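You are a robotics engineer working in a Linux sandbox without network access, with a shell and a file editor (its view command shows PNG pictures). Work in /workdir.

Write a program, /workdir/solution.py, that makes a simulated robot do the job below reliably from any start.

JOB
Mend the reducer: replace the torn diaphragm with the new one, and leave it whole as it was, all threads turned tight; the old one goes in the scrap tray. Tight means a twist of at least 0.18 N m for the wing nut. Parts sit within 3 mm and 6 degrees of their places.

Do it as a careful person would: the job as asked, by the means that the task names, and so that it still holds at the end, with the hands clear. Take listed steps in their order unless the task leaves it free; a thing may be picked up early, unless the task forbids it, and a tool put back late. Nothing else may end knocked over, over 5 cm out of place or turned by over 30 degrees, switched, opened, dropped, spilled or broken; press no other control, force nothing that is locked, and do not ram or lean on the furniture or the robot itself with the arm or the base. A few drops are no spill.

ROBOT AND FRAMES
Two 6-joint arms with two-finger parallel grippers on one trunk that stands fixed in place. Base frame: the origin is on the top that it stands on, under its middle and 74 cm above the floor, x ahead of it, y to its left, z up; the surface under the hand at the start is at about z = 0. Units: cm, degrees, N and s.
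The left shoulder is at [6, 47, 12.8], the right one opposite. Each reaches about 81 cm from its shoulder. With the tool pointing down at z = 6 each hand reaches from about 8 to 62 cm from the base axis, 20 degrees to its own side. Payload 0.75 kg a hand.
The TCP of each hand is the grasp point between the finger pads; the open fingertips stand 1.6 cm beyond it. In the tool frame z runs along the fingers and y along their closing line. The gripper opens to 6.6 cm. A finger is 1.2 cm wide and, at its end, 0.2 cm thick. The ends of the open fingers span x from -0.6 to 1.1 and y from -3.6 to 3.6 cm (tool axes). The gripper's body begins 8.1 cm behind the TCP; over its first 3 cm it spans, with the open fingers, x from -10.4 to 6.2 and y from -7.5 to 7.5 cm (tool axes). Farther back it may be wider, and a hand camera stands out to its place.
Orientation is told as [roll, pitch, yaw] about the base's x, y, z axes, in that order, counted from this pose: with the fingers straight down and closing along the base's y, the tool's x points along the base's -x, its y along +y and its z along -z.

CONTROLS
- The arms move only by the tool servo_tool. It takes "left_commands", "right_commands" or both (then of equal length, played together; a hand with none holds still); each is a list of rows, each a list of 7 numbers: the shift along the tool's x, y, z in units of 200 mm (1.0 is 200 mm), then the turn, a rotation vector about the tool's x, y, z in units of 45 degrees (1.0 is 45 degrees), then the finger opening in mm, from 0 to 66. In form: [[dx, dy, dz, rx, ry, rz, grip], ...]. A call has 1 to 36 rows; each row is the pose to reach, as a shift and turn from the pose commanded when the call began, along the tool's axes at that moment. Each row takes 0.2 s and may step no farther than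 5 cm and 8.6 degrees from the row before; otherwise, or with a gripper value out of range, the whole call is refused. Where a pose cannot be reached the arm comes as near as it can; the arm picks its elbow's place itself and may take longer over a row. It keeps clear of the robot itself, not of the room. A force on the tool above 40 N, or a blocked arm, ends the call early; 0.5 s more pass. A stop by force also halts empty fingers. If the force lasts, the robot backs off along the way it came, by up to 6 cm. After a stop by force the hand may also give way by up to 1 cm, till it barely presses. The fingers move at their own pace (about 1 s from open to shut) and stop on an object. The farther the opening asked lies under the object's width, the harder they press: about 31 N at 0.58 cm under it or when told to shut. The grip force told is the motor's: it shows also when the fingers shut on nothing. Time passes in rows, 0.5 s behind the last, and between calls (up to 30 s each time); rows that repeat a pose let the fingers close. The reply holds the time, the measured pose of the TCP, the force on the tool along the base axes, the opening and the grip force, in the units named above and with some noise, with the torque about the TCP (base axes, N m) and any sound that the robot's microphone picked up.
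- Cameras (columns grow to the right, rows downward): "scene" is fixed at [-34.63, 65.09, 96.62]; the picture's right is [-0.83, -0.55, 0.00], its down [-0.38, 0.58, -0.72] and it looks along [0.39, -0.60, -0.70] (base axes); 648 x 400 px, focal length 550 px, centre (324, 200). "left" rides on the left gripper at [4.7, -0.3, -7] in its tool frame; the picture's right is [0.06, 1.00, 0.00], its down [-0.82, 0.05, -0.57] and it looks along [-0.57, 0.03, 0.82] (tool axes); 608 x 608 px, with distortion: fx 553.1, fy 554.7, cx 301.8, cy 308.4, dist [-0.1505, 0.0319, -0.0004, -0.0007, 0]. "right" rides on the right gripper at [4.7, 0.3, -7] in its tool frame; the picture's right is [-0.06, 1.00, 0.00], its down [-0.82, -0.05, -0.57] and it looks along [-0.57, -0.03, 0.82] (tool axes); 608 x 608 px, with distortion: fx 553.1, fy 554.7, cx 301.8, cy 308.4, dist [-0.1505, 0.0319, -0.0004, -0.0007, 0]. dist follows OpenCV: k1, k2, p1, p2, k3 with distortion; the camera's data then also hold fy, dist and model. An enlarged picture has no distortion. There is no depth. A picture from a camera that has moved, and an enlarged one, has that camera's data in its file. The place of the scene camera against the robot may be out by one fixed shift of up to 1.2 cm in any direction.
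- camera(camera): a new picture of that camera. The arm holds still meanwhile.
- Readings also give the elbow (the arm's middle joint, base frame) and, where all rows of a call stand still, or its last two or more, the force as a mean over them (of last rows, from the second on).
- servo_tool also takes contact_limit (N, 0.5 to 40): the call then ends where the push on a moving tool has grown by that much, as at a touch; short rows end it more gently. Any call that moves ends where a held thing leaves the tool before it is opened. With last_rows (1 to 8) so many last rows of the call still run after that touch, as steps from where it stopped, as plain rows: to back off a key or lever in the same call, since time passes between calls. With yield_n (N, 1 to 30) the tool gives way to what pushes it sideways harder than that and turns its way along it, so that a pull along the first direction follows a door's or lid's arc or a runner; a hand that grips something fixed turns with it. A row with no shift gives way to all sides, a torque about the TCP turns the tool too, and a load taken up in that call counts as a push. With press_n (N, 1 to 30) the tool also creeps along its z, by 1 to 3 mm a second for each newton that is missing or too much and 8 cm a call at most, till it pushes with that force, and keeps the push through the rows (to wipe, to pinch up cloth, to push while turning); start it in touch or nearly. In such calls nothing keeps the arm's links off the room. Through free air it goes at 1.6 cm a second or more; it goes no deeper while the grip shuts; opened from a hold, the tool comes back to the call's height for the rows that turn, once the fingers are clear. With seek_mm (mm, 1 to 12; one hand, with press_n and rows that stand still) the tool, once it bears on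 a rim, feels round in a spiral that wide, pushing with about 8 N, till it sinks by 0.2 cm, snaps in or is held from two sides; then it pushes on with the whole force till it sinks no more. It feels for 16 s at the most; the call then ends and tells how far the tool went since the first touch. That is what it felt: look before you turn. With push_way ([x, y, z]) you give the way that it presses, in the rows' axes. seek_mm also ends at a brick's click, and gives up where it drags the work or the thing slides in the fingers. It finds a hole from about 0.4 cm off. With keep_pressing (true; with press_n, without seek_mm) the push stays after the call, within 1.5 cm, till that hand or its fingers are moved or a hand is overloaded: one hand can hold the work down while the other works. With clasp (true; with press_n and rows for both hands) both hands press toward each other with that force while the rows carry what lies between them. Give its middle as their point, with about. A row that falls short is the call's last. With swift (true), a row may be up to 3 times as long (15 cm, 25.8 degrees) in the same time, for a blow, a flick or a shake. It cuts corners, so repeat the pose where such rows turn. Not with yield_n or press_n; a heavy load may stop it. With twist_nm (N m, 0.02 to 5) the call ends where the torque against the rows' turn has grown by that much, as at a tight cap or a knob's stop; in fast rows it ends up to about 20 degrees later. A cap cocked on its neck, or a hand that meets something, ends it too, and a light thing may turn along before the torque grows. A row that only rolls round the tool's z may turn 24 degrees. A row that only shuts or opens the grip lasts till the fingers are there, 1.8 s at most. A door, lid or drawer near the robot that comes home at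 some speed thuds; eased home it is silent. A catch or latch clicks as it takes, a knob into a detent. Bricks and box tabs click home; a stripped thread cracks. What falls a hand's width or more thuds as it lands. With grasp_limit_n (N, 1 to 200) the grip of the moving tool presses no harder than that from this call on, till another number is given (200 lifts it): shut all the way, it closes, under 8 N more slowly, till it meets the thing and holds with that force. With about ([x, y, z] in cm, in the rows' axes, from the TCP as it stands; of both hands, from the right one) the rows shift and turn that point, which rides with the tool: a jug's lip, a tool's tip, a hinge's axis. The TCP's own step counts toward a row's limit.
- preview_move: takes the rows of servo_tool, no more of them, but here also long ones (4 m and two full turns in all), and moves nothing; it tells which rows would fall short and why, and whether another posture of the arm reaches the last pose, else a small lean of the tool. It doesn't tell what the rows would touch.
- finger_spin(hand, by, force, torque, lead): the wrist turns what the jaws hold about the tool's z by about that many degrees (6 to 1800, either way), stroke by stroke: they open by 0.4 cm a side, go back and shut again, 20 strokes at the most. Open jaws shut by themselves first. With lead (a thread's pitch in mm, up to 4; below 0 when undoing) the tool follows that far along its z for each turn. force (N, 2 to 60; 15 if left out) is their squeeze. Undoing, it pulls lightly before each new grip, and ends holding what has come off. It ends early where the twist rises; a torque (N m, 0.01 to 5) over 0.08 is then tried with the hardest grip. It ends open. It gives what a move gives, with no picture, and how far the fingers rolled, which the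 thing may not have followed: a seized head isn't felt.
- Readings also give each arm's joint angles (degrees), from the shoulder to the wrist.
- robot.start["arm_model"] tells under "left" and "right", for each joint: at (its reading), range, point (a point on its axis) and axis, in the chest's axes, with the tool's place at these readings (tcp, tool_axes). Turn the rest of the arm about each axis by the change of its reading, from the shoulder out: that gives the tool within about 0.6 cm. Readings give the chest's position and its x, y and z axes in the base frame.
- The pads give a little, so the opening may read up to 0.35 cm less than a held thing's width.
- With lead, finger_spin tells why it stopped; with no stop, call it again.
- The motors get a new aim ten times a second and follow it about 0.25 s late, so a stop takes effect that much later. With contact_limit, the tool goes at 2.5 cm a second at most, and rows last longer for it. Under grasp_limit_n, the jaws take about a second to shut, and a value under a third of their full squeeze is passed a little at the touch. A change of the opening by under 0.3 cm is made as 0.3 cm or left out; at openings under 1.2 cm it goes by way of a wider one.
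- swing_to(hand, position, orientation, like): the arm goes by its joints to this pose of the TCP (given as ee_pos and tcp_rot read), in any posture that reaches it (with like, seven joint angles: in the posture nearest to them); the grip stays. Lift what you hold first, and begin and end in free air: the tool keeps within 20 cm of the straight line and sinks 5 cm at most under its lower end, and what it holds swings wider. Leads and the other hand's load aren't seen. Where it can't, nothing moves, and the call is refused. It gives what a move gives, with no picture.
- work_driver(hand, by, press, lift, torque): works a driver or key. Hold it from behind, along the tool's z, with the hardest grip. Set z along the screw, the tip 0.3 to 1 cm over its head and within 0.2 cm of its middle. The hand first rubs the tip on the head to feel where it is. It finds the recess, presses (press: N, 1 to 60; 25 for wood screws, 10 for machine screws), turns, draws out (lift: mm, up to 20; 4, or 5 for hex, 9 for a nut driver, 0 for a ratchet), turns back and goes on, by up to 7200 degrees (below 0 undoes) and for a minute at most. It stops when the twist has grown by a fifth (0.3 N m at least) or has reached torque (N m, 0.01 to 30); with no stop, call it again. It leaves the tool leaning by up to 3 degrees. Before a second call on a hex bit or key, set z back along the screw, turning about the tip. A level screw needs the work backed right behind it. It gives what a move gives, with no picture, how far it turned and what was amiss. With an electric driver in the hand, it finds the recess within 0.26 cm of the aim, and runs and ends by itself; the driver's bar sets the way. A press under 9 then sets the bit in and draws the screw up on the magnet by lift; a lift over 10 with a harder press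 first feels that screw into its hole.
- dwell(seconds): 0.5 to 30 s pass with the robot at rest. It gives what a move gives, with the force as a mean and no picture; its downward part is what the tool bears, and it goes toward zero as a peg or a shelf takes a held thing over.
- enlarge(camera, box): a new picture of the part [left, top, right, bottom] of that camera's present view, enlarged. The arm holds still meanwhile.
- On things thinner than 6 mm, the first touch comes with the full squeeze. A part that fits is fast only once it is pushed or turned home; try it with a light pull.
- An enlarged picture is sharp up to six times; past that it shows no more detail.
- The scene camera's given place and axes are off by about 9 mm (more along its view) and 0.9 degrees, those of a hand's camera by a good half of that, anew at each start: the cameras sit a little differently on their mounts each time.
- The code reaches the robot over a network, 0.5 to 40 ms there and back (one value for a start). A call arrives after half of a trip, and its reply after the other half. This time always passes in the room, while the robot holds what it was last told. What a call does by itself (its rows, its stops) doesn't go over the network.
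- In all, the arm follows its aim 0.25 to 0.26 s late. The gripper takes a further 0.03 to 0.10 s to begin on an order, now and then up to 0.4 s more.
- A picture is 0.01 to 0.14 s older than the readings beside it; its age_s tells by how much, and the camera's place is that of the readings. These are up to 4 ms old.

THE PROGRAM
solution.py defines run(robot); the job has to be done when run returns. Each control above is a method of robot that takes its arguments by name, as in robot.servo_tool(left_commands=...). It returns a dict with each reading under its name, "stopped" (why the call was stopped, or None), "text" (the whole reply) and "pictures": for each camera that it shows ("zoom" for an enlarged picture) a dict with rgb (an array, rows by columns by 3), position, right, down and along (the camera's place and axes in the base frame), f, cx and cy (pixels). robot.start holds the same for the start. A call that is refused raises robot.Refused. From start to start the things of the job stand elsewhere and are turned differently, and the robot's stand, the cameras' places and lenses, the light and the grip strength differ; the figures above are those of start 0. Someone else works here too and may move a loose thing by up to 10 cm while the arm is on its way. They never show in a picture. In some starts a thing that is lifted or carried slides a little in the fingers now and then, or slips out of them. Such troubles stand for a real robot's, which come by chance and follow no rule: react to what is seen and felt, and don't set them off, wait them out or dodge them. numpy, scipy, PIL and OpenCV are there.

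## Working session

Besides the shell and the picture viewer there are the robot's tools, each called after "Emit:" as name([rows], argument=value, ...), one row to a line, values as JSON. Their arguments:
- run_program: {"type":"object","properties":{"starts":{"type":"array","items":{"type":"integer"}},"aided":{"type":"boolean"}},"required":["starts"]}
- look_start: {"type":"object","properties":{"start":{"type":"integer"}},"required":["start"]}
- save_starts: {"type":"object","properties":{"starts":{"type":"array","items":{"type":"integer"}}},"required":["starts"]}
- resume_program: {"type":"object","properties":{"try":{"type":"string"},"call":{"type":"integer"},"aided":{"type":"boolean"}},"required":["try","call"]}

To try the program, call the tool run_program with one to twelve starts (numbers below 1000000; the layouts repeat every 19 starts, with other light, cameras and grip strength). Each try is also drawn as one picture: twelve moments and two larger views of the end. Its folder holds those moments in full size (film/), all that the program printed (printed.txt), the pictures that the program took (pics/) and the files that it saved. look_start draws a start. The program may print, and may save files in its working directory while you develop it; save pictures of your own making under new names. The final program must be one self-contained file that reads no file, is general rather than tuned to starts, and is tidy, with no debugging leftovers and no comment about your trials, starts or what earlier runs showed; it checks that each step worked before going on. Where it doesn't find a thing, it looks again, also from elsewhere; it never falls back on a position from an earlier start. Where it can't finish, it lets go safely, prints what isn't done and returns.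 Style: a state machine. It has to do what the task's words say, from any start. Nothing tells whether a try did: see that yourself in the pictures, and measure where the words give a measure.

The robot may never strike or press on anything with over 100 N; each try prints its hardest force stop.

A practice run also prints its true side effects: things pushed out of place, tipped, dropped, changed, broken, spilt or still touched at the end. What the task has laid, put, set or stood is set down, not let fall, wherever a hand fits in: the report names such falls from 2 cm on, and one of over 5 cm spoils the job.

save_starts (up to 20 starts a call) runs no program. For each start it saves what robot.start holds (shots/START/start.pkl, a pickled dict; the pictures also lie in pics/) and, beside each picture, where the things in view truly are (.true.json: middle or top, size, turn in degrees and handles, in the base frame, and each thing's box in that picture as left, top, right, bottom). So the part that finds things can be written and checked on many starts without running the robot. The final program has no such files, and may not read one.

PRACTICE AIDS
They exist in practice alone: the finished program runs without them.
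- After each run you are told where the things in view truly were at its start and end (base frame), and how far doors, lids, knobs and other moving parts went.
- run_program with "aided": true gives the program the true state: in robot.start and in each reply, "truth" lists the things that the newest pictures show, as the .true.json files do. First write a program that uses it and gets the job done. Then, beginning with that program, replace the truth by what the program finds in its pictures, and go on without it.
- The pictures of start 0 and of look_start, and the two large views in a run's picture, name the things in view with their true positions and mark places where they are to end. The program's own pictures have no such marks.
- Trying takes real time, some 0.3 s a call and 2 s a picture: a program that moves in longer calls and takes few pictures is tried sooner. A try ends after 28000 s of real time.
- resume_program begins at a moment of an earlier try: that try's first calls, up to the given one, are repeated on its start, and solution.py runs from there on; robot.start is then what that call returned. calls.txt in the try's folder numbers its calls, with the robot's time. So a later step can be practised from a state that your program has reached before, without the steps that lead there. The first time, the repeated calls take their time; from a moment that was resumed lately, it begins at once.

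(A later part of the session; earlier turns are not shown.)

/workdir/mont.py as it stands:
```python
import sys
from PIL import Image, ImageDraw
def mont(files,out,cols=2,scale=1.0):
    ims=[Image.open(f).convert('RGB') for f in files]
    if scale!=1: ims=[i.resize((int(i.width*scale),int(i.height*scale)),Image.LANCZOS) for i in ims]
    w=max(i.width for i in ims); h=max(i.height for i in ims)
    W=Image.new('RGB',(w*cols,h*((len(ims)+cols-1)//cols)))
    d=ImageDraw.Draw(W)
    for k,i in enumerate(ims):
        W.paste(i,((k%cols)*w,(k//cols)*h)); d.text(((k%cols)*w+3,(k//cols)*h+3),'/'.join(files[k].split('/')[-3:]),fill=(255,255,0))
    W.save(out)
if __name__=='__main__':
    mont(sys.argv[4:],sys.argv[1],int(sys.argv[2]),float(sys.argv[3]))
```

```bash
cd /workdir && head -50 runs/042_start246/log.txt | cut -c1-200; ls runs/042_start246 | head -30
```

```text
[0 c0] ===== CLEAR_VIEW
[0 c2] ===== SURVEY
[0 c6] scan 0.63/246/c0.7 0.59 [17.7   7.84 -0.02  0.01  0.02 -0.32]
[1 c7] scan 0.94/316/c1.0 0.90 [43.63  4.85 -1.56 -0.7   0.59  2.61]
[2 c11] sight left 0.70/521/c0.4 [ 5.87 -1.05  1.16 -1.02 -3.96  4.3 ]
[3 c13] sight left 0.71/679/c0.3 [-0.45 -0.09 -0.15  0.32 -1.08 -0.08]
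[4 c15] sight left 0.62/951/c0.5 [0.53 0.87 0.03 0.13 0.16 0.07]
[5 c17] sight left 0.69/767/c0.3 [-0.12 -0.09 -0.04 -0.4  -0.45  0.02]
[6 c19] sight left 0.66/895/c0.5 [ 0.04 -0.07  0.01 -0.13 -0.11 -0.  ]
[7 c22] sight left 0.66/872/c0.5 [-0.03 -0.02  0.01 -0.    0.01 -0.05]
[8 c24] sight left 0.66/796/c0.3 [-0.01  0.04 -0.02  0.05  0.02  0.  ]
[9 c24] errors [-0.71 -0.24  0.54  3.45  2.14 -3.45 -0.82 -0.91 -0.03 -0.06 -1.13 -0.72 -0.04 -0.5  -0.28] None
[9 c24] TROUBLE the left camera doesn't make out the reducer
[9 c24] ===== RECOVER
[9 c24] ===== SURVEY
[9 c27] scan 0.63/122/c0.7 0.56 [17.72  7.99 -0.    0.01  0.01 -0.16]
[10 c28] scan 0.55/312/c1.0 0.53 [42.44  5.15  0.01 -0.73  0.42  2.65]
[11 c32] sight left 0.70/522/c0.3 [ 5.89 -1.25  1.16 -1.09 -3.98  4.12]
[12 c34] sight left 0.71/672/c0.3 [-0.19 -0.06 -0.14 -0.03 -0.07  0.19]
[13 c36] sight left 0.63/955/c0.5 [0.58 0.87 0.   0.1  0.09 0.09]
[14 c38] sight left 0.68/781/c0.2 [-0.13 -0.16 -0.03 -0.5  -0.48  0.1 ]
[15 c40] sight left 0.66/887/c0.5 [ 0.06 -0.07 -0.01 -0.17 -0.1  -0.09]
[16 c43] sight left 0.65/872/c0.5 [-0.04  0.01 -0.    0.04  0.04  0.  ]
[17 c45] sight left 0.67/786/c0.3 [-0.05  0.04 -0.01  0.08  0.03  0.02]
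[18 c45] errors [-0.84 -0.32  0.65  3.44  2.13 -3.42 -0.87 -0.82 -0.03 -0.06 -1.13 -0.72 -0.02 -0.51 -0.28] None
[18 c45] TROUBLE the left camera doesn't make out the reducer
[18 c45] ===== RECOVER
[18 c45] ===== SURVEY
[18 c48] scan 0.61/131/c0.8 0.55 [17.74  7.91 -0.01 -0.01 -0.   -0.2 ]
[19 c49] scan 0.60/194/c1.0 0.56 [42.55  5.18  0.1  -0.74  0.12  3.05]
[20 c53] sight left 0.70/526/c0.3 [ 5.9  -1.12  1.14 -1.08 -4.04  4.15]
[21 c55] sight left 0.70/681/c0.3 [-0.27 -0.06  0.1  -0.15  0.06  0.12]
[22 c57] sight left 0.63/958/c0.5 [0.68 0.88 0.   0.18 0.13 0.09]
[23 c59] sight left 0.69/776/c0.3 [-0.04 -0.14 -0.03 -0.47 -0.45  0.1 ]
[24 c61] sight left 0.65/885/c0.5 [ 0.01 -0.09  0.01 -0.21 -0.1  -0.03]
[25 c64] sight left 0.66/881/c0.5 [-0.01 -0.02 -0.02  0.05 -0.06 -0.01]
[26 c66] sight left 0.67/792/c0.3 [-0.01  0.03  0.    0.03 -0.01  0.01]
[27 c66] errors [-0.97 -0.32  0.6   3.44  2.19 -3.61 -0.94 -0.94 -0.03 -0.05 -1.14 -0.7  -0.04 -0.49 -0.27] None
[27 c66] TROUBLE the left camera doesn't make out the reducer
[27 c66] ===== RECOVER
[27 c66] ===== SURVEY
[27 c69] scan 0.64/90/c0.7 0.5429503 [17.73  8.01 -0.    0.01  0.02 -0.42]
[28 c70] scan 0.62/191/c0.3 0.39960915 [17.45  8.09 -0.04 -0.01 -0.06 -0.15]
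[29 c71] scan 0.63/252/c1.0 0.59 [42.39  5.16  0.07 -0.75  0.38  2.62]
[30 c75] sight left 0.71/520/c0.3 [ 6.16 -1.34  1.17 -1.1  -3.97  4.1 ]
[31 c77] sight left 0.69/673/c0.3 [-0.51 -0.15 -0.19  0.5  -0.99 -0.22]
[32 c79] sight left 0.62/965/c0.6 [ 0.64  0.82 -0.01  0.08  0.05  0.07]
[33 c81] sight left 0.71/777/c0.3 [-0.01 -0.11 -0.   -0.13 -0.46 -0.03]
[34 c83] sight left 0.65/889/c0.5 [-0.03 -0.02 -0.03 -0.12  0.11  0.02]
[35 c86] sight left 0.66/881/c0.5 [-0.05 -0.08  0.01 -0.15  0.02 -0.03]
calls.pkl
calls.txt
d000_scan.jpg
d001_scan.jpg
d002_sight.jpg
d003_sight.jpg
d004_sight.jpg
d005_sight.jpg
d006_sight.jpg
d007_sight.jpg
d008_sight.jpg
d009_scan.jpg
d010_scan.jpg
d011_sight.jpg
d012_sight.jpg
d013_sight.jpg
d014_sight.jpg
d015_sight.jpg
d016_sight.jpg
d017_sight.jpg
d018_scan.jpg
d019_scan.jpg
d020_sight.jpg
d021_sight.jpg
d022_sight.jpg
d023_sight.jpg
d024_sight.jpg
d025_sight.jpg
d026_sight.jpg
d027_scan.jpg
```

```bash
cd /workdir && grep -vE "stroke|tighten " runs/042_start242/log.txt | cut -c1-170 | sed -n 1,400p | grep -nE "=====|TROUBLE|STOPPED|SOUND|turns|spot scrap|entry|above"
```

```text
1:[0 c0] ===== CLEAR_VIEW
2:[0 c2] ===== SURVEY
21:[16 c46] ===== SEARCH
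26:[20 c54] spot scrap tray 0.45/558/c0.8 [ 14.35 -29.65  -0.01  -0.24   0.17  89.96]
27:[21 c54] ===== UNDO_NUTS
40:[29 c248] ===== LIFT_COVER
46:[33 c279] ===== SCRAP_TORN
47:[33 c281] spot scrap tray 0.37/510/c0.8 [ 10.72 -29.66  -0.01   0.07  -0.07  89.86]
48:[34 c283] spot scrap tray 0.35/532/c1.0 [ 13.49 -28.61  -0.01  -0.02  -0.06 176.96]
49:[35 c286] spot scrap tray 0.46/504/c1.0 [ 13.42 -28.77  -0.02  -0.04   0.02 178.28]
50:[36 c288] spot scrap tray 0.31/631/c1.0 [ 13.48 -28.81  -0.03   0.01   0.04 176.64]
51:[37 c291] spot scrap tray 0.41/510/c1.0 [ 13.43 -28.79  -0.02  -0.01  -0.06 178.3 ]
52:[38 c293] spot scrap tray 0.45/630/c0.8 [ 14.42 -27.63  -0.01  -0.13   0.04  89.97]
58:[43 c321] spot scrap tray 0.31/528/c0.6 [ 12.61 -29.67  -0.01   0.02  -0.01  89.89]
59:[44 c323] spot scrap tray 0.39/516/c0.8 [ 13.54 -28.55  -0.02   0.04   0.1  177.85]
60:[45 c326] spot scrap tray 0.43/509/c0.8 [  13.48  -28.95   -0.02    0.02   -0.08 -178.36]
61:[46 c328] spot scrap tray 0.29/640/c0.8 [  13.55  -28.73   -0.02   -0.01    0.01 -176.48]
62:[47 c331] spot scrap tray 0.31/547/c0.9 [ 13.84 -28.6   -0.02   0.07  -0.05 176.5 ]
63:[48 c331] TROUBLE the scrap tray isn't found
64:[48 c331] ===== RECOVER
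65:[48 c331] ===== SEARCH
66:[48 c333] spot scrap tray 0.48/573/c0.6 [ 14.47 -27.7    0.01  -0.14   0.22  90.01]
67:[49 c333] ===== SCRAP_TORN
68:[49 c333] ===== SEAT_NEW
74:[54 c365] above [ 0.01 -0.03  0.52 -0.15  0.32 22.31] [-0.3 -4.1  2.9]
75:[54 c367] entry 0.02 [-0.    0.09  0.17  0.22  0.32 22.67] [ 0.8 -2.6  3.6]
81:[57 c374] ===== REFIT_COVER
87:[62 c399] above [-0.02 -0.1   2.09 -0.77  0.13 -0.03] [-0.3  1.9  1.7]
88:[62 c400] entry -0.14 [ 0.01 -0.08  1.61 -0.8   0.03  0.05] [0.2 2.1 1.7]
94:[65 c407] ===== START_NUTS
100:[70 c435] above [ -0.04   0.01   1.11  -0.2    0.42 -74.52] [-0.3  0.2  3.5]
101:[70 c437] entry 0.29 [  0.03  -0.04   0.81  -0.3    0.   -74.4 ] [ 0.7 -4.1 11.2]
104:[72 c446] above [  0.02  -0.01   1.16  -0.06  -0.39 -74.48] [ 0.3 -0.7  3.9]
105:[72 c448] entry 0.29 [  0.01  -0.03   0.81  -0.09  -0.37 -74.45] [-0.8 -1.8 10. ]
108:[74 c461] above [  0.02  -0.     0.93  -0.28  -0.1  -74.69] [ 0.7 -3.   4. ]
109:[74 c462] entry 0.38 [  0.    -0.01   0.9   -0.29  -0.11 -74.7 ] [-0.2 -0.8  7.6]
112:[76 c472] above [  0.01   0.01   1.1    0.17   0.03 -74.37] [ 0.  -2.2  2.7]
113:[76 c475] entry -0.16 [  0.01   0.04   0.36   0.09  -0.09 -74.34] [ 1.  -3.7  3.4]
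116:[77 c480] ===== RUN_NUTS
119:[79 c527] STOPPED stopped in row 14 (left hand): the force on the tool passed its limit at 40 N (the readings are from after the stop); the commanded pose is now the me
122:[81 c531] turns 1.50 5.77
123:[81 c531] ===== START_NUTS
129:[86 c563] above [ 0.02 -0.1   0.95 -0.46 -0.01 77.7 ] [-0.8 -3.6  1.5]
130:[86 c564] entry 0.02 [ 0.02 -0.04  0.54 -0.23 -0.28 77.61] [ 0.3 -2.1  1.6]
133:[87 c569] ===== RUN_NUTS
136:[89 c643] STOPPED stopped in row 13 (right hand): the torque grew by the amount asked; the commanded pose is now the measured one
139:[91 c647] turns 0.10 5.54
140:[91 c647] ===== START_NUTS
141:[91 c647] ===== TIGHTEN_NUTS
146:[95 c722] TROUBLE a wing nut isn't down tight
147:[95 c722] ===== RECOVER
148:[95 c725] ===== SEARCH
149:[95 c725] ===== RUN_NUTS
154:[99 c750] STOPPED stopped in row 11 (left hand): the torque grew by the amount asked; the commanded pose is now the measured one
157:[101 c754] turns 0.52 5.77
158:[101 c754] ===== START_NUTS
159:[101 c754] ===== TIGHTEN_NUTS
162:[103 c789] ===== FINISH
```

```bash
cd /workdir && python3 mont.py tmp/m.png 3 0.8 runs/042_start246/d002_sight.jpg runs/042_start246/d004_sight.jpg runs/042_start246/d006_sight.jpg runs/042_start242/d019_spot.jpg runs/042_start242/d033_spot.jpg runs/042_start242/d035_spot.jpg; sed -n '/c480/,/c790/p' runs/042_start242/log.txt | cut -c1-190 | head -150
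```

```text
[77 c480] ===== RUN_NUTS
[77 c482] sight left 0.63/217/c0.5 [-0.02  0.01 -0.06  0.01  0.05 -0.03]
[78 c482] nut 0.71/153/c0.7 [  0.01   0.03   6.27  -0.1   -0.36 104.54]
[79 c491] stroke -195 [13.75  8.99  8.23] 0.10 1.28 None
[79 c495] stroke -195 [13.82  8.97  8.2 ] 0.05 1.22 None
[79 c499] stroke -195 [13.73  8.97  8.25] 0.07 1.38 None
[79 c503] stroke -195 [13.74  9.    8.28] 0.06 1.50 None
[79 c507] stroke -195 [13.69  8.96  8.24] 0.07 1.54 None
[79 c511] stroke -195 [13.76  9.    8.26] 0.05 1.41 None
[79 c515] stroke -195 [13.73  8.99  8.29] 0.08 1.50 None
[79 c519] stroke -195 [13.65  8.94  8.29] 0.06 1.54 None
[79 c523] stroke -195 [13.72  8.99  8.27] 0.06 1.50 None
[79 c527] STOPPED stopped in row 14 (left hand): the force on the tool passed its limit at 40 N (the readings are from after the stop); the commanded pose is now the me
[79 c527] stroke -126 [13.7   8.89  8.32] -0.07 1.50 stopped in row 14 (left hand): the force on the to
[79 c531] sight left 0.46/488/c0.5 [-0.08 -0.01 -0.   -0.01  0.04  0.03]
[80 c531] nut 0.73/139/c0.7 [  0.02   0.     5.78  -0.04   0.11 155.08]
[81 c531] turns 1.50 5.77
[81 c531] ===== START_NUTS
[81 c536] spot wing nut 0.79/126/c0.8 [  2.39 -16.16   0.     0.01   0.   -42.39]
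[82 c539] spot wing nut 0.74/160/c0.7 [  2.45 -16.18   0.01  -0.01  -0.01 -42.22]
[83 c550] hold wing nut 0.70/206/c0.7 [ -0.07  -0.03  -2.    -0.18  -0.3  -90.54] 1.28
[84 c555] hold wing nut 0.69/206/c0.7 [ -0.06  -0.03  -2.01  -0.3    0.01 -90.61] 1.28
[85 c555] sight right 0.53/163/c0.0 [-0.16  0.   -0.05  0.05  0.02 -0.2 ]
[86 c563] above [ 0.02 -0.1   0.95 -0.46 -0.01 77.7 ] [-0.8 -3.6  1.5]
[86 c564] entry 0.02 [ 0.02 -0.04  0.54 -0.23 -0.28 77.61] [ 0.3 -2.1  1.6]
[86 c566] hold wing nut 0.66/210/c0.7 [ -0.07  -0.02  -2.04  -0.03  -0.03 -90.6 ] 1.28
[87 c566] seen [-0.    0.02 -0.02 -0.15 -0.01 77.64]
[87 c569] ===== RUN_NUTS
[87 c574] sight right 0.54/122/c0.5 [-0.08 -0.04 -0.02  0.02 -0.08  0.23]
[88 c574] nut 0.69/173/c0.7 [-0.01  0.04  6.29 -0.   -0.01 77.22]
[89 c583] stroke -71 [13.81 -4.15  8.24] -0.01 1.28 None
[89 c587] stroke -71 [13.82 -4.27  8.18] 0.05 1.22 None
[89 c591] stroke -71 [13.75 -4.16  8.24] 0.06 1.63 None
[89 c598] stroke -71 [13.84 -4.26  8.35] 0.07 1.34 None
[89 c602] stroke -71 [13.84 -4.27  8.28] 0.08 1.50 None
[89 c606] stroke -72 [13.77 -4.29  8.36] 0.05 1.54 None
[89 c610] stroke -71 [13.86 -4.38  8.34] 0.08 1.44 None
[89 c614] stroke -71 [13.89 -4.4   8.31] 0.03 1.50 None
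[89 c618] stroke -71 [13.94 -4.34  8.34] 0.03 1.50 None
[89 c625] stroke -71 [13.8  -4.21  8.35] 0.05 1.47 None
[89 c631] stroke -71 [13.89 -4.24  8.19] 0.03 1.50 None
[89 c635] stroke -71 [13.82 -4.3   8.22] 0.05 1.47 None
[89 c639] stroke -71 [13.87 -4.39  8.24] 0.01 1.50 None
[89 c643] STOPPED stopped in row 13 (right hand): the torque grew by the amount asked; the commanded pose is now the measured one
[89 c643] stroke 61 [14.21 -4.31  8.35] -0.01 1.50 stopped in row 13 (right hand): the torque grew by
[89 c647] sight right 0.50/404/c0.4 [-0.03 -0.01 -0.03 -0.02  0.09 -0.03]
[90 c647] nut 0.71/126/c0.8 [ 0.03  0.04  5.56 -0.   -0.    9.5 ]
[91 c647] turns 0.10 5.54
[91 c647] ===== START_NUTS
[91 c647] ===== TIGHTEN_NUTS
[91 c651] sight right 0.54/394/c0.5 [-0.08  0.04 -0.01  0.08  0.02  0.17]
[92 c651] nut 0.75/130/c0.7 [ 0.    0.03  5.57  0.02 -0.14  9.29]
[93 c660] tighten 96.80 0.10 1.28 [ 0.6  2.3 -0.8] [13.81 -4.22  7.58] None None
[93 c661] tighten 94.00 0.07 1.28 [1.  1.5 0.3] [13.81 -4.22  7.57] None None
[93 c662] tighten 90.50 0.01 1.28 [ 0.4 -0.4  0.6] [13.81 -4.21  7.58] None None
[93 c663] tighten 87.80 -0.01 1.25 [0.4 2.5 0.2] [13.81 -4.21  7.58] None None
[93 c664] tighten 84.40 0.01 1.22 [0.8 0.6 0.1] [13.81 -4.21  7.58] None None
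[93 c665] tighten 81.40 -0.03 1.22 [ 0.9 -1.7  0.3] [13.81 -4.22  7.59] None None
[93 c666] tighten 78.60 -0.01 1.22 [ 0.7 -1.5 -0.4] [13.8  -4.22  7.6 ] None None
[93 c667] tighten 76.00 0.17 1.22 [ 0.5 -2.9 -1.7] [13.8  -4.23  7.6 ] None None
[93 c668] tighten 73.50 0.31 1.22 [-0.3 -6.  -0.1] [13.8  -4.23  7.59] None None
[93 c669] tighten 71.20 0.37 1.22 [ 0.  -3.  -0.4] [13.8  -4.22  7.59] None None
[93 c670] tighten 68.00 0.43 1.22 [-0.5 -5.3  0.7] [13.8  -4.22  7.59] None None
[93 c671] tighten 65.30 0.45 1.22 [-0.3 -5.7  0. ] [13.8  -4.22  7.59] None None
[93 c679] sight left 0.45/528/c0.2 [-0.12 -0.04 -0.   -0.09  0.02 -0.18]
[94 c679] nut 0.78/141/c0.7 [  0.02   0.02   5.8   -0.22   0.34 155.19]
[95 c689] tighten -118.20 0.03 1.28 [-1.2  2.7  0.1] [13.88  9.06  7.7 ] None None
[95 c690] tighten -120.70 0.09 1.28 [-0.9  1.5  1.9] [13.87  9.05  7.7 ] None None
[95 c691] tighten -123.90 0.07 1.28 [-1.4  2.6  1.3] [13.88  9.05  7.7 ] None None
[95 c692] tighten -126.60 0.09 1.28 [-2.1  6.4 -0.8] [13.88  9.05  7.7 ] None None
[95 c693] tighten -129.90 0.09 1.28 [-0.7  1.2  1.7] [13.89  9.04  7.7 ] None None
[95 c694] tighten -133.00 0.06 1.28 [-0.4  1.1  5.7] [13.89  9.04  7.7 ] None None
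[95 c695] tighten -135.70 0.02 1.28 [-2.   6.  -0.2] [13.9   9.04  7.7 ] None None
[95 c696] tighten -138.60 0.08 1.28 [-1.2  5.  -0.8] [13.89  9.03  7.69] None None
[95 c697] tighten -141.70 0.09 1.28 [-0.7  2.6 -0.4] [13.91  9.03  7.7 ] None None
[95 c698] tighten -145.00 0.03 1.28 [0.6 0.1 0.9] [13.9   9.03  7.69] None None
[95 c699] tighten -147.70 0.02 1.28 [-0.5  3.5  0.4] [13.9   9.02  7.69] None None
[95 c700] tighten -150.80 0.05 1.28 [0.1 0.  2.5] [13.91  9.02  7.69] None None
[95 c701] tighten -153.80 0.01 1.28 [-0.2  0.8  2.6] [13.91  9.01  7.69] None None
[95 c702] tighten -156.50 0.07 1.28 [-0.5  3.4  0. ] [13.92  9.01  7.69] None None
[95 c703] tighten -159.70 0.06 1.28 [ 1.2 -2.   0.9] [13.92  9.01  7.69] None None
[95 c704] tighten -162.60 0.06 1.28 [ 0.6 -3.4 -0.1] [13.93  9.    7.7 ] None None
[95 c705] tighten -166.00 0.08 1.28 [ 0.3 -3.   1.3] [13.93  9.    7.69] None None
[95 c706] tighten -168.70 0.08 1.28 [-0.9  1.  -0.6] [13.93  8.99  7.7 ] None None
[95 c707] tighten -171.80 0.08 1.28 [ 0.   1.9 -0.5] [13.93  8.99  7.7 ] None None
[95 c708] tighten -174.50 0.09 1.28 [-0.7  2.   0.7] [13.93  8.98  7.69] None None
[95 c709] tighten -177.60 0.07 1.28 [-0.6  2.5 -0.3] [13.93  8.98  7.69] None None
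[95 c710] tighten 179.50 0.09 1.28 [ 1.  -0.6 -0.2] [13.93  8.97  7.69] None None
[95 c711] tighten 176.30 0.07 1.28 [ 0.2 -0.6  0. ] [13.93  8.97  7.7 ] None None
[95 c712] tighten 173.30 0.10 1.28 [0.  1.9 0.2] [13.92  8.96  7.7 ] None None
[95 c713] tighten 170.00 0.00 1.28 [0.1 1.1 1.3] [13.92  8.96  7.68] None None
[95 c714] tighten 167.30 0.09 1.28 [-2.   2.5 -0.8] [13.92  8.95  7.69] None None
[95 c715] tighten 164.20 0.11 1.28 [-0.7  2.3 -0.9] [13.92  8.95  7.69] None None
[95 c716] tighten 161.20 0.05 1.28 [ 0.5 -1.8  0.5] [13.92  8.95  7.68] None None
[95 c717] tighten 158.40 0.06 1.28 [ 0.5 -1.8 -0.7] [13.92  8.94  7.68] None None
[95 c718] tighten 155.40 0.07 1.28 [-0.2 -0.3 -0.1] [13.92  8.95  7.68] None None
[95 c719] tighten 152.40 0.06 1.28 [ 0.8 -2.4 -0.4] [13.93  8.93  7.68] None None
[95 c722] TROUBLE a wing nut isn't down tight
[95 c722] ===== RECOVER
[95 c725] ===== SEARCH
[95 c725] ===== RUN_NUTS
[95 c728] sight left 0.54/324/c0.5 [-0.01  0.01 -0.04 -0.04 -0.03 -0.27]
[96 c728] nut 0.72/164/c0.8 [-0.06 -0.01  5.82  0.12 -0.2  64.22]
[97 c731] sight left 0.58/464/c0.5 [-0.01 -0.02 -0.01  0.04  0.   -0.15]
[98 c731] nut 0.70/160/c0.8 [-0.05  0.    5.83  0.22 -0.21 63.96]
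[99 c742] stroke -196 [13.67  9.01  8.17] 0.09 1.50 None
[99 c746] stroke -196 [13.67  8.95  8.17] 0.08 1.54 None
[99 c750] STOPPED stopped in row 11 (left hand): the torque grew by the amount asked; the commanded pose is now the measured one
[99 c750] stroke -50 [13.94  8.79  8.23] 0.04 1.54 stopped in row 11 (left hand): the torque grew by 
[99 c754] sight left 0.51/461/c0.4 [-0.01 -0.01  0.02 -0.06 -0.05 -0.13]
[100 c754] nut 0.69/149/c0.8 [-0.03  0.03  5.76  0.15 -0.09 82.62]
[101 c754] turns 0.52 5.77
[101 c754] ===== START_NUTS
[101 c754] ===== TIGHTEN_NUTS
[101 c758] sight left 0.54/325/c0.5 [-0.   -0.01 -0.03 -0.04 -0.04 -0.16]
[102 c758] nut 0.73/143/c0.7 [-0.07 -0.01  5.78  0.18 -0.09 82.66]
[103 c768] tighten -9.70 0.10 1.28 [-2.9  4.4  0.4] [13.87  8.98  7.54] None None
[103 c769] tighten -12.50 0.10 1.28 [-0.8  0.8 -0.6] [13.88  8.98  7.55] None None
[103 c770] tighten -15.90 0.10 1.28 [-0.4 -0.4  0.5] [13.88  8.98  7.55] None None
[103 c771] tighten -18.80 0.04 1.25 [-0.4  0.7 -0.3] [13.88  8.97  7.55] None None
[103 c772] tighten -21.70 0.01 1.25 [-0.6 -0.1 -0.3] [13.89  8.97  7.56] None None
[103 c773] tighten -25.20 -0.02 1.22 [-0.3 -0.1  0.5] [13.89  8.96  7.56] None None
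[103 c774] tighten -27.70 0.07 1.22 [-1.   1.3 -0.3] [13.89  8.95  7.57] None None
[103 c775] tighten -30.40 0.16 1.22 [-1.3  1.6 -0.9] [13.89  8.96  7.57] None None
[103 c776] tighten -33.10 0.17 1.22 [-0.9  0.4  0.3] [13.89  8.94  7.57] None None
[103 c777] tighten -36.20 0.28 1.22 [-1.2 -3.1  0.7] [13.9   8.92  7.58] None None
[103 c778] tighten -39.00 0.30 1.22 [-0.4 -5.1  2.2] [13.91  8.93  7.58] None None
[103 c779] tighten -41.90 0.29 1.22 [ 0.7 -6.2  0.3] [13.91  8.92  7.58] None None
[103 c780] tighten -44.70 0.31 1.25 [ 0.  -6.2 -0.3] [13.91  8.9   7.58] None None
[103 c781] tighten -47.40 0.39 1.25 [ 0.1 -2.9 -0.5] [13.91  8.89  7.58] None None
[103 c782] tighten -50.50 0.40 1.28 [-0.3 -6.7  0.6] [13.91  8.89  7.59] None None
[103 c783] tighten -53.60 0.40 1.28 [-0.5 -6.  -0.5] [13.91  8.89  7.59] None None
[103 c784] tighten -56.50 0.40 1.28 [-0.2 -6.2  3.2] [13.91  8.87  7.59] None None
[103 c785] tighten -59.20 0.47 1.31 [-0.2 -7.1  1.7] [13.9   8.85  7.59] None None
[103 c786] tighten -62.00 0.51 1.31 [-0.1 -3.5  0.4] [13.89  8.84  7.59] None None
[103 c789] ===== FINISH
[103 c791] end 1386.80 cpu 60.02Traceback (most recent call last):
  File "/workdir/mont.py", line 13, in <module>
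    mont(sys.argv[4:],sys.argv[1],int(sys.argv[2]),float(sys.argv[3]))
    ~~~~^^^^^^^^^^^^^^^^^^^^^^^^^^^^^^^^^^^^^^^^^^^^^^^^^^^^^^^^^^^^^^
  File "/workdir/mont.py", line 4, in mont
    ims=[Image.open(f).convert('RGB') for f in files]
         ~~~~~~~~~~^^^
    fp = builtins.open(filename, "rb")
FileNotFoundError: [Errno 2] No such file or directory: 'runs/042_start242/d019_spot.jpg'
```

View /workdir/tmp/m.png

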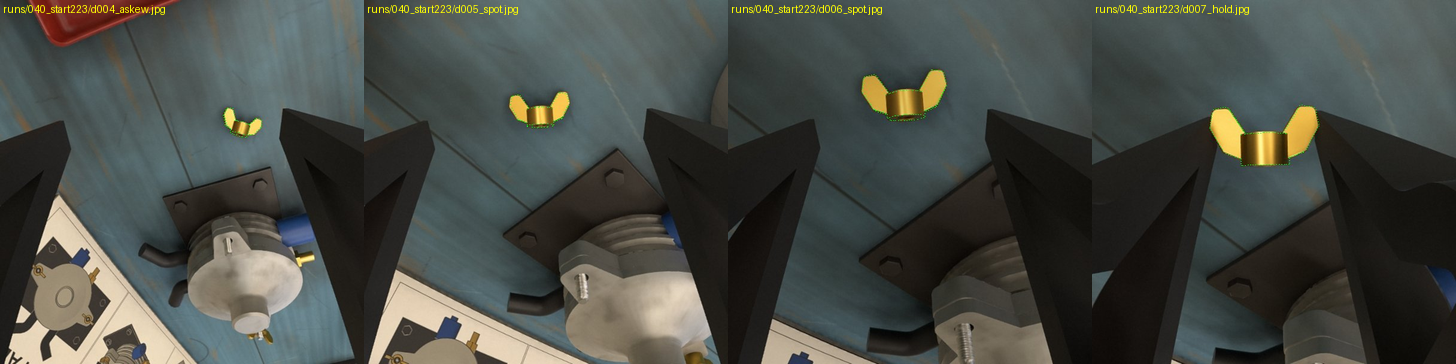

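```bash
cd /workdir && ls runs/042_start242/ | grep spot | tr '\n' ' '; python3 mont.py tmp/m.png 3 0.8 runs/042_start246/d002_sight.jpg runs/042_start246/d004_sight.jpg runs/042_start246/d006_sight.jpg runs/042_start242/d020_spot.jpg runs/042_start242/d033_spot.jpg runs/042_start242/d035_spot.jpg
```

```text
d017_spot.jpg d020_spot.jpg d029_spot.jpg d030_spot.jpg d033_spot.jpg d034_spot.jpg d035_spot.jpg d036_spot.jpg d037_spot.jpg d038_spot.jpg d039_spot.jpg d040_spot.jpg d043_spot.jpg d044_spot.jpg d045_spot.jpg d046_spot.jpg d047_spot.jpg d048_spot.jpg d049_spot.jpg d050_spot.jpg d056_spot.jpg d057_spot.jpg d058_spot.jpg d064_spot.jpg d065_spot.jpg d066_spot.jpg d081_spot.jpg d082_spot.jpg 
```

View /workdir/tmp/m.png

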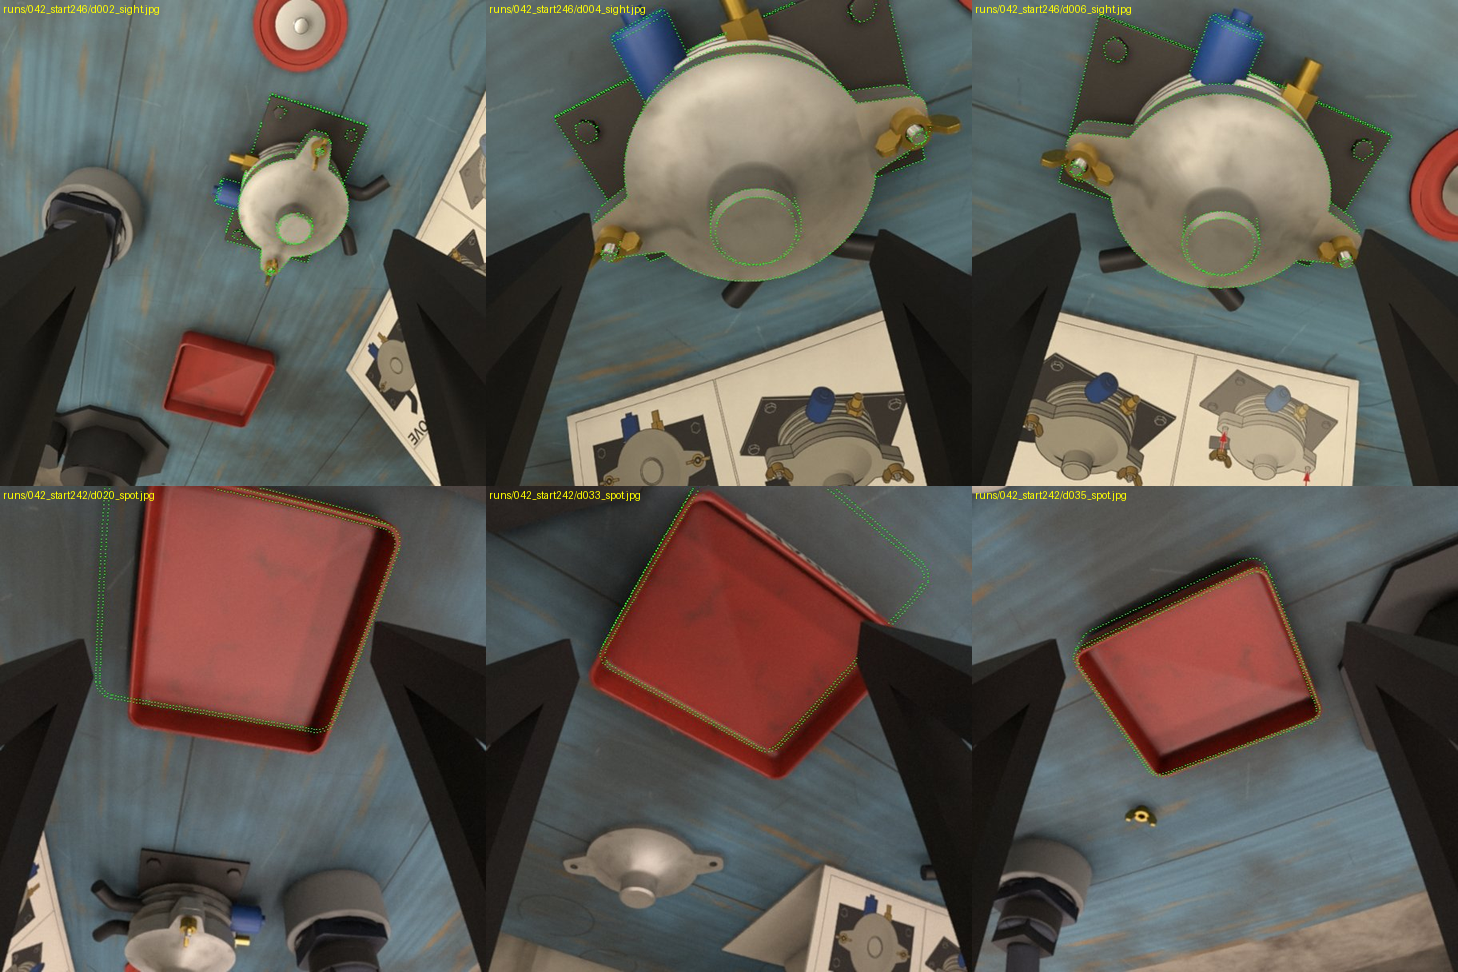

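Emit:
save_starts(starts=[242,246])

```text
shots/242: start.pkl, pics/000_scene.true.json, pics/000_right.true.json, pics/000_left.true.json
shots/246: start.pkl, pics/000_scene.true.json, pics/000_right.true.json, pics/000_left.true.json
```

```bash
cd /workdir && python3 - <<'E'
import json,glob,os
rows=[]
for d in sorted(glob.glob('shots/*'),key=lambda s:int(s.split('/')[-1])):
    seen={}
    for f in glob.glob(d+'/pics/*.true.json'):
        j=json.load(open(f))
        for t in (j if isinstance(j,list) else j.get('things',j.get('truth',[]))):
            seen[t['name']]=t
    print(d,int(d.split('/')[-1])%19,{k:v.get('size') for k,v in seen.items() if k in('scrap tray','leaflet','new diaphragm','reducer cover')})
E
```

```text
shots/0 0 {'new diaphragm': [8.4, 8.4, 2.1], 'reducer cover': [15.0, 10.4, 4.2], 'leaflet': [42.0, 19.3, 26.5], 'scrap tray': [15.0, 13.0, 2.8]}
shots/1 1 {'new diaphragm': [8.4, 8.4, 2.1], 'reducer cover': [15.0, 10.4, 4.2], 'leaflet': [42.0, 19.3, 26.5], 'scrap tray': [15.0, 13.0, 2.8]}
shots/2 2 {'new diaphragm': [8.4, 8.4, 2.1], 'reducer cover': [15.0, 10.4, 4.2], 'leaflet': [42.0, 19.3, 26.5], 'scrap tray': [15.0, 13.0, 2.8]}
shots/3 3 {'new diaphragm': [8.4, 8.4, 2.1], 'reducer cover': [15.0, 10.4, 4.2], 'leaflet': [42.0, 19.3, 26.5], 'scrap tray': [15.0, 13.0, 2.8]}
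shots/4 4 {'new diaphragm': [8.4, 8.4, 2.1], 'reducer cover': [15.0, 10.4, 4.2], 'leaflet': [42.0, 19.3, 26.5], 'scrap tray': [15.0, 13.0, 2.8]}
shots/5 5 {'new diaphragm': [8.4, 8.4, 2.1], 'reducer cover': [15.0, 10.4, 4.2], 'leaflet': [42.0, 19.3, 26.5], 'scrap tray': [15.0, 13.0, 2.8]}
shots/6 6 {'new diaphragm': [8.4, 8.4, 2.1], 'reducer cover': [15.0, 10.4, 4.2], 'leaflet': [42.0, 19.3, 26.5], 'scrap tray': [15.0, 13.0, 2.8]}
shots/7 7 {'new diaphragm': [8.4, 8.4, 2.1], 'reducer cover': [15.0, 10.4, 4.2], 'leaflet': [42.0, 19.3, 26.5], 'scrap tray': [15.0, 13.0, 2.8]}
shots/8 8 {'new diaphragm': [8.4, 8.4, 2.1], 'reducer cover': [15.0, 10.4, 4.2], 'leaflet': [42.0, 19.3, 26.5], 'scrap tray': [15.0, 13.0, 2.8]}
shots/9 9 {'new diaphragm': [8.4, 8.4, 2.1], 'reducer cover': [15.0, 10.4, 4.2], 'leaflet': [42.0, 19.3, 26.5], 'scrap tray': [15.0, 13.0, 2.8]}
shots/10 10 {'new diaphragm': [8.4, 8.4, 2.1], 'reducer cover': [15.0, 10.4, 4.2], 'leaflet': [42.0, 19.3, 26.5], 'scrap tray': [15.0, 13.0, 2.8]}
shots/11 11 {'new diaphragm': [8.4, 8.4, 2.1], 'reducer cover': [15.0, 10.4, 4.2], 'leaflet': [42.0, 19.3, 26.5], 'scrap tray': [15.0, 13.0, 2.8]}
shots/12 12 {'new diaphragm': [8.4, 8.4, 2.1], 'reducer cover': [15.0, 10.4, 4.2], 'scrap tray': [15.0, 13.0, 2.8], 'leaflet': [42.0, 19.3, 26.5]}
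shots/13 13 {'new diaphragm': [8.4, 8.4, 2.1], 'reducer cover': [15.0, 10.4, 4.2], 'scrap tray': [15.0, 13.0, 2.8]}
shots/14 14 {'new diaphragm': [8.4, 8.4, 2.1], 'reducer cover': [15.0, 10.4, 4.2], 'leaflet': [42.0, 19.3, 26.5], 'scrap tray': [15.0, 13.0, 2.8]}
shots/15 15 {'new diaphragm': [8.4, 8.4, 2.1], 'reducer cover': [15.0, 10.4, 4.2], 'scrap tray': [15.0, 13.0, 2.8], 'leaflet': [42.0, 19.3, 26.5]}
shots/16 16 {'new diaphragm': [8.4, 8.4, 2.1], 'reducer cover': [15.0, 10.4, 4.2], 'leaflet': [42.0, 19.3, 26.5], 'scrap tray': [15.0, 13.0, 2.8]}
shots/17 17 {'new diaphragm': [8.4, 8.4, 2.1], 'reducer cover': [15.0, 10.4, 4.2], 'leaflet': [42.0, 19.3, 26.5], 'scrap tray': [15.0, 13.0, 2.8]}
shots/18 18 {'new diaphragm': [8.4, 8.4, 2.1], 'reducer cover': [15.0, 10.4, 4.2], 'leaflet': [42.0, 19.3, 26.5], 'scrap tray': [15.0, 13.0, 2.8]}
shots/100 5 {'new diaphragm': [8.4, 8.4, 2.1], 'reducer cover': [15.0, 10.4, 4.2], 'leaflet': [42.0, 19.3, 26.5], 'scrap tray': [15.0, 13.0, 2.8]}
shots/101 6 {'new diaphragm': [8.4, 8.4, 2.1], 'reducer cover': [15.0, 10.4, 4.2], 'leaflet': [42.0, 19.3, 26.5], 'scrap tray': [15.0, 13.0, 2.8]}
shots/102 7 {'new diaphragm': [8.4, 8.4, 2.1], 'reducer cover': [15.0, 10.4, 4.2], 'leaflet': [42.0, 19.3, 26.5], 'scrap tray': [15.0, 13.0, 2.8]}
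shots/103 8 {'new diaphragm': [8.4, 8.4, 2.1], 'reducer cover': [15.0, 10.4, 4.2], 'leaflet': [42.0, 19.3, 26.5], 'scrap tray': [15.0, 13.0, 2.8]}
shots/104 9 {'new diaphragm': [8.4, 8.4, 2.1], 'reducer cover': [15.0, 10.4, 4.2], 'leaflet': [42.0, 19.3, 26.5], 'scrap tray': [15.0, 13.0, 2.8]}
shots/105 10 {'new diaphragm': [8.4, 8.4, 2.1], 'reducer cover': [15.0, 10.4, 4.2], 'leaflet': [42.0, 19.3, 26.5], 'scrap tray': [15.0, 13.0, 2.8]}
shots/106 11 {'new diaphragm': [8.4, 8.4, 2.1], 'reducer cover': [15.0, 10.4, 4.2], 'leaflet': [42.0, 19.3, 26.5], 'scrap tray': [15.0, 13.0, 2.8]}
shots/107 12 {'new diaphragm': [8.4, 8.4, 2.1], 'reducer cover': [15.0, 10.4, 4.2], 'scrap tray': [15.0, 13.0, 2.8]}
shots/108 13 {'new diaphragm': [8.4, 8.4, 2.1], 'reducer cover': [15.0, 10.4, 4.2], 'leaflet': [42.0, 19.3, 26.5], 'scrap tray': [15.0, 13.0, 2.8]}
shots/109 14 {'new diaphragm': [8.4, 8.4, 2.1], 'reducer cover': [15.0, 10.4, 4.2], 'leaflet': [42.0, 19.3, 26.5], 'scrap tray': [15.0, 13.0, 2.8]}
shots/110 15 {'new diaphragm': [8.4, 8.4, 2.1], 'reducer cover': [15.0, 10.4, 4.2], 'scrap tray': [15.0, 13.0, 2.8], 'leaflet': [42.0, 19.3, 26.5]}
shots/111 16 {'new diaphragm': [8.4, 8.4, 2.1], 'reducer cover': [15.0, 10.4, 4.2], 'leaflet': [42.0, 19.3, 26.5], 'scrap tray': [15.0, 13.0, 2.8]}
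shots/112 17 {'new diaphragm': [8.4, 8.4, 2.1], 'reducer cover': [15.0, 10.4, 4.2], 'leaflet': [42.0, 19.3, 26.5], 'scrap tray': [15.0, 13.0, 2.8]}
shots/113 18 {'new diaphragm': [8.4, 8.4, 2.1], 'reducer cover': [15.0, 10.4, 4.2], 'scrap tray': [15.0, 13.0, 2.8], 'leaflet': [42.0, 19.3, 26.5]}
shots/114 0 {'new diaphragm': [8.4, 8.4, 2.1], 'reducer cover': [15.0, 10.4, 4.2], 'leaflet': [42.0, 19.3, 26.5], 'scrap tray': [15.0, 13.0, 2.8]}
shots/115 1 {'new diaphragm': [8.4, 8.4, 2.1], 'reducer cover': [15.0, 10.4, 4.2], 'leaflet': [42.0, 19.3, 26.5], 'scrap tray': [15.0, 13.0, 2.8]}
shots/116 2 {'new diaphragm': [8.4, 8.4, 2.1], 'reducer cover': [15.0, 10.4, 4.2], 'leaflet': [42.0, 19.3, 26.5], 'scrap tray': [15.0, 13.0, 2.8]}
shots/117 3 {'new diaphragm': [8.4, 8.4, 2.1], 'reducer cover': [15.0, 10.4, 4.2], 'leaflet': [42.0, 19.3, 26.5], 'scrap tray': [15.0, 13.0, 2.8]}
shots/118 4 {'new diaphragm': [8.4, 8.4, 2.1], 'reducer cover': [15.0, 10.4, 4.2], 'leaflet': [42.0, 19.3, 26.5], 'scrap tray': [15.0, 13.0, 2.8]}
shots/119 5 {'new diaphragm': [8.4, 8.4, 2.1], 'reducer cover': [15.0, 10.4, 4.2], 'leaflet': [42.0, 19.3, 26.5], 'scrap tray': [15.0, 13.0, 2.8]}
shots/242 14 {'new diaphragm': [8.4, 8.4, 2.1], 'reducer cover': [15.0, 10.4, 4.2], 'leaflet': [42.0, 19.3, 26.5], 'scrap tray': [15.0, 13.0, 2.8]}
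shots/246 18 {'new diaphragm': [8.4, 8.4, 2.1], 'reducer cover': [15.0, 10.4, 4.2], 'leaflet': [42.0, 19.3, 26.5], 'scrap tray': [15.0, 13.0, 2.8]}
```

```bash
cd /workdir && for r in runs/039* runs/042*; do echo -n "$r: "; grep "spot scrap" $r/log.txt | awk '{print $6}' | cut -d/ -f1 | tr '\n' ' '; echo; done; ls runs/042_start242/pics | head -50 | tr '\n' ' '; cat t26.py; sed -n 1,30p t21b.py
```

```text
runs/039_start220: 0.87 0.88 0.81 
runs/039_start221: 0.86 0.87 0.78 
runs/039_start222: 0.53 0.47 0.77 
runs/039_start223: 0.63 0.66 0.75 
runs/039_start224: 0.81 0.84 0.69 
runs/039_start225: 0.84 0.85 0.75 
runs/039_start226: 0.84 0.66 0.74 
runs/039_start227: 0.64 0.67 0.64 
runs/039_start228: 0.85 0.86 0.75 
runs/039_start229: 0.86 0.86 0.74 
runs/039_start230: 0.84 0.84 0.74 
runs/039_start231: 0.83 0.83 0.64 
runs/042_start240: 0.81 0.81 0.73 
runs/042_start241: 0.38 0.59 0.71 0.69 0.65 
runs/042_start242: 0.45 0.37 0.35 0.46 0.31 0.41 0.45 0.31 0.39 0.43 0.29 0.31 0.48 
runs/042_start243: 0.45 0.85 0.71 
runs/042_start244: 0.72 0.84 0.72 
runs/042_start245: 0.84 0.70 0.80 
runs/042_start246: 
runs/042_start247: 0.38 0.39 0.34 0.37 0.42 0.31 0.61 0.75 0.72 
runs/042_start248: 0.86 0.87 0.73 
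runs/042_start249: 0.80 0.82 0.71 
runs/042_start250: 0.55 0.81 0.61 
runs/042_start251: 0.74 0.84 0.69 
000_left.json 000_left.png 000_right.json 000_right.png 000_scene.json 000_scene.png 009_scene.json 009_scene.png 010_scene.json 010_scene.png 011_left.json 011_left.png 015_left.json 015_left.png 017_left.json 017_left.png 020_left.json 020_left.png 022_left.json 022_left.png 025_left.json 025_left.png 029_left.json 029_left.png 032_left.json 032_left.png 036_right.json 036_right.png 040_right.json 040_right.png 042_right.json 042_right.png 045_right.json 045_right.png 047_right.json 047_right.png 050_right.json 050_right.png 054_right.json 054_right.png 057_right.json 057_right.png 061_scene.json 061_scene.png 063_left.json 063_left.png 066_scene.json 066_scene.png 067_left.json 067_left.png from dev import *
from job import *
np.set_printoptions(suppress=True,precision=1,linewidth=220)
def states(run):
    S=[]; f=open(f'/workdir/runs/{run}/states.pkl','rb')
    try:
        while True: S.append(pickle.load(f))
    except EOFError: return S
class R: pass
def job_at(run,call):
    r=R(); C,r.start=pickle.load(open(f'/workdir/runs/{run}/calls.pkl','rb'))
    s=[s for s in states(run) if s['call']==call][-1]
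    job=Job(r); b=job.bench
    b.reducer,b.leaflet,b.taken=s['reducer'],s['leaflet'],s['taken']
    for t,v in zip(b.things,s['things']): vars(t).update(v)
    for h,v in zip(job.hands,s['hands']):
        ff=v.pop('ff'); held=v.pop('held'); vars(h).update(v); h.held=None if held is None else b.things[held]
        rep=[c[2] for c in C if c[0]<=call]
        if rep: h.note(rep[-1])
    return job
if __name__=='__main__':
    job=job_at('040_start223',68); b=job.bench; h=job.hands[1]; nut=b.nuts[1]
    print(tilt_way(nut.at),h.bearing(nut.at[:,3]))
    for c,yaw,lean in nut.ways(0):
        t=nut.grasp(yaw,lean)
        for p in (t,raised(t,9.6),down(*t[:2,3],2.3,yaw,lean),down(*t[:2,3],2.3,yaw,-42)): print(lean,p[:3,3],h.solve(p),'%.1f %.1f'%(b.risk(h,p),b.cost(h,[p])))
from t21 import *
ims=[]
for d,n,pic,red in data():
        T=truth(n)
        off=red[:2,3]-T['reducer cover']['centre'][:2]; t=T['leaflet']; ref=flat(*(t['centre'][:2]+off),0,t['yaw']+90)
        o=[]
        view=View(pic); back=inv(view.told); step=12
        for sig in ([3,3,1,1,1,10],):
            guesses=[back@flat(x,y,0,yaw) for x in range(0,66,step) for y in range(-48,49,step) for yaw in range(-48,49,8)]
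            guesses=[g for g in guesses if g[2,3]>20 and view.inside(view.project(g[None,:3,3]),-20)[0]]
            bl=[(MAST,back),(OPEN,back@red)]
            fit=view.search(LEAFLET,guesses,0.65*step*view.focal[0]/min(g[2,3] for g in guesses),sig,bl,3,12)
            e=pose_step(inv(ref)@view.told@fit.at)[[0,1,2,5]]
            o+=['%.2f %.2f'%(fit.merit,fit.colour),e]
        print(d[5:],*o,flush=True)
        if norm(e[:2])>2.5: ims.append(draw(view,[(LEAFLET,fit.at),(LEAFLET,back@ref)],0.7))
if ims: sheet(ims[:9],'tmp/m.png',3)
```

```bash
cd /workdir && python3 mont.py tmp/m.png 2 1.2 runs/042_start242/d035_spot.jpg runs/042_start242/d036_spot.jpg $(ls runs/042_start243/d*_spot.jpg | sed -n 2p) $(ls runs/042_start249/d*_spot.jpg | sed -n 2p)
```

```text
(no output)
```

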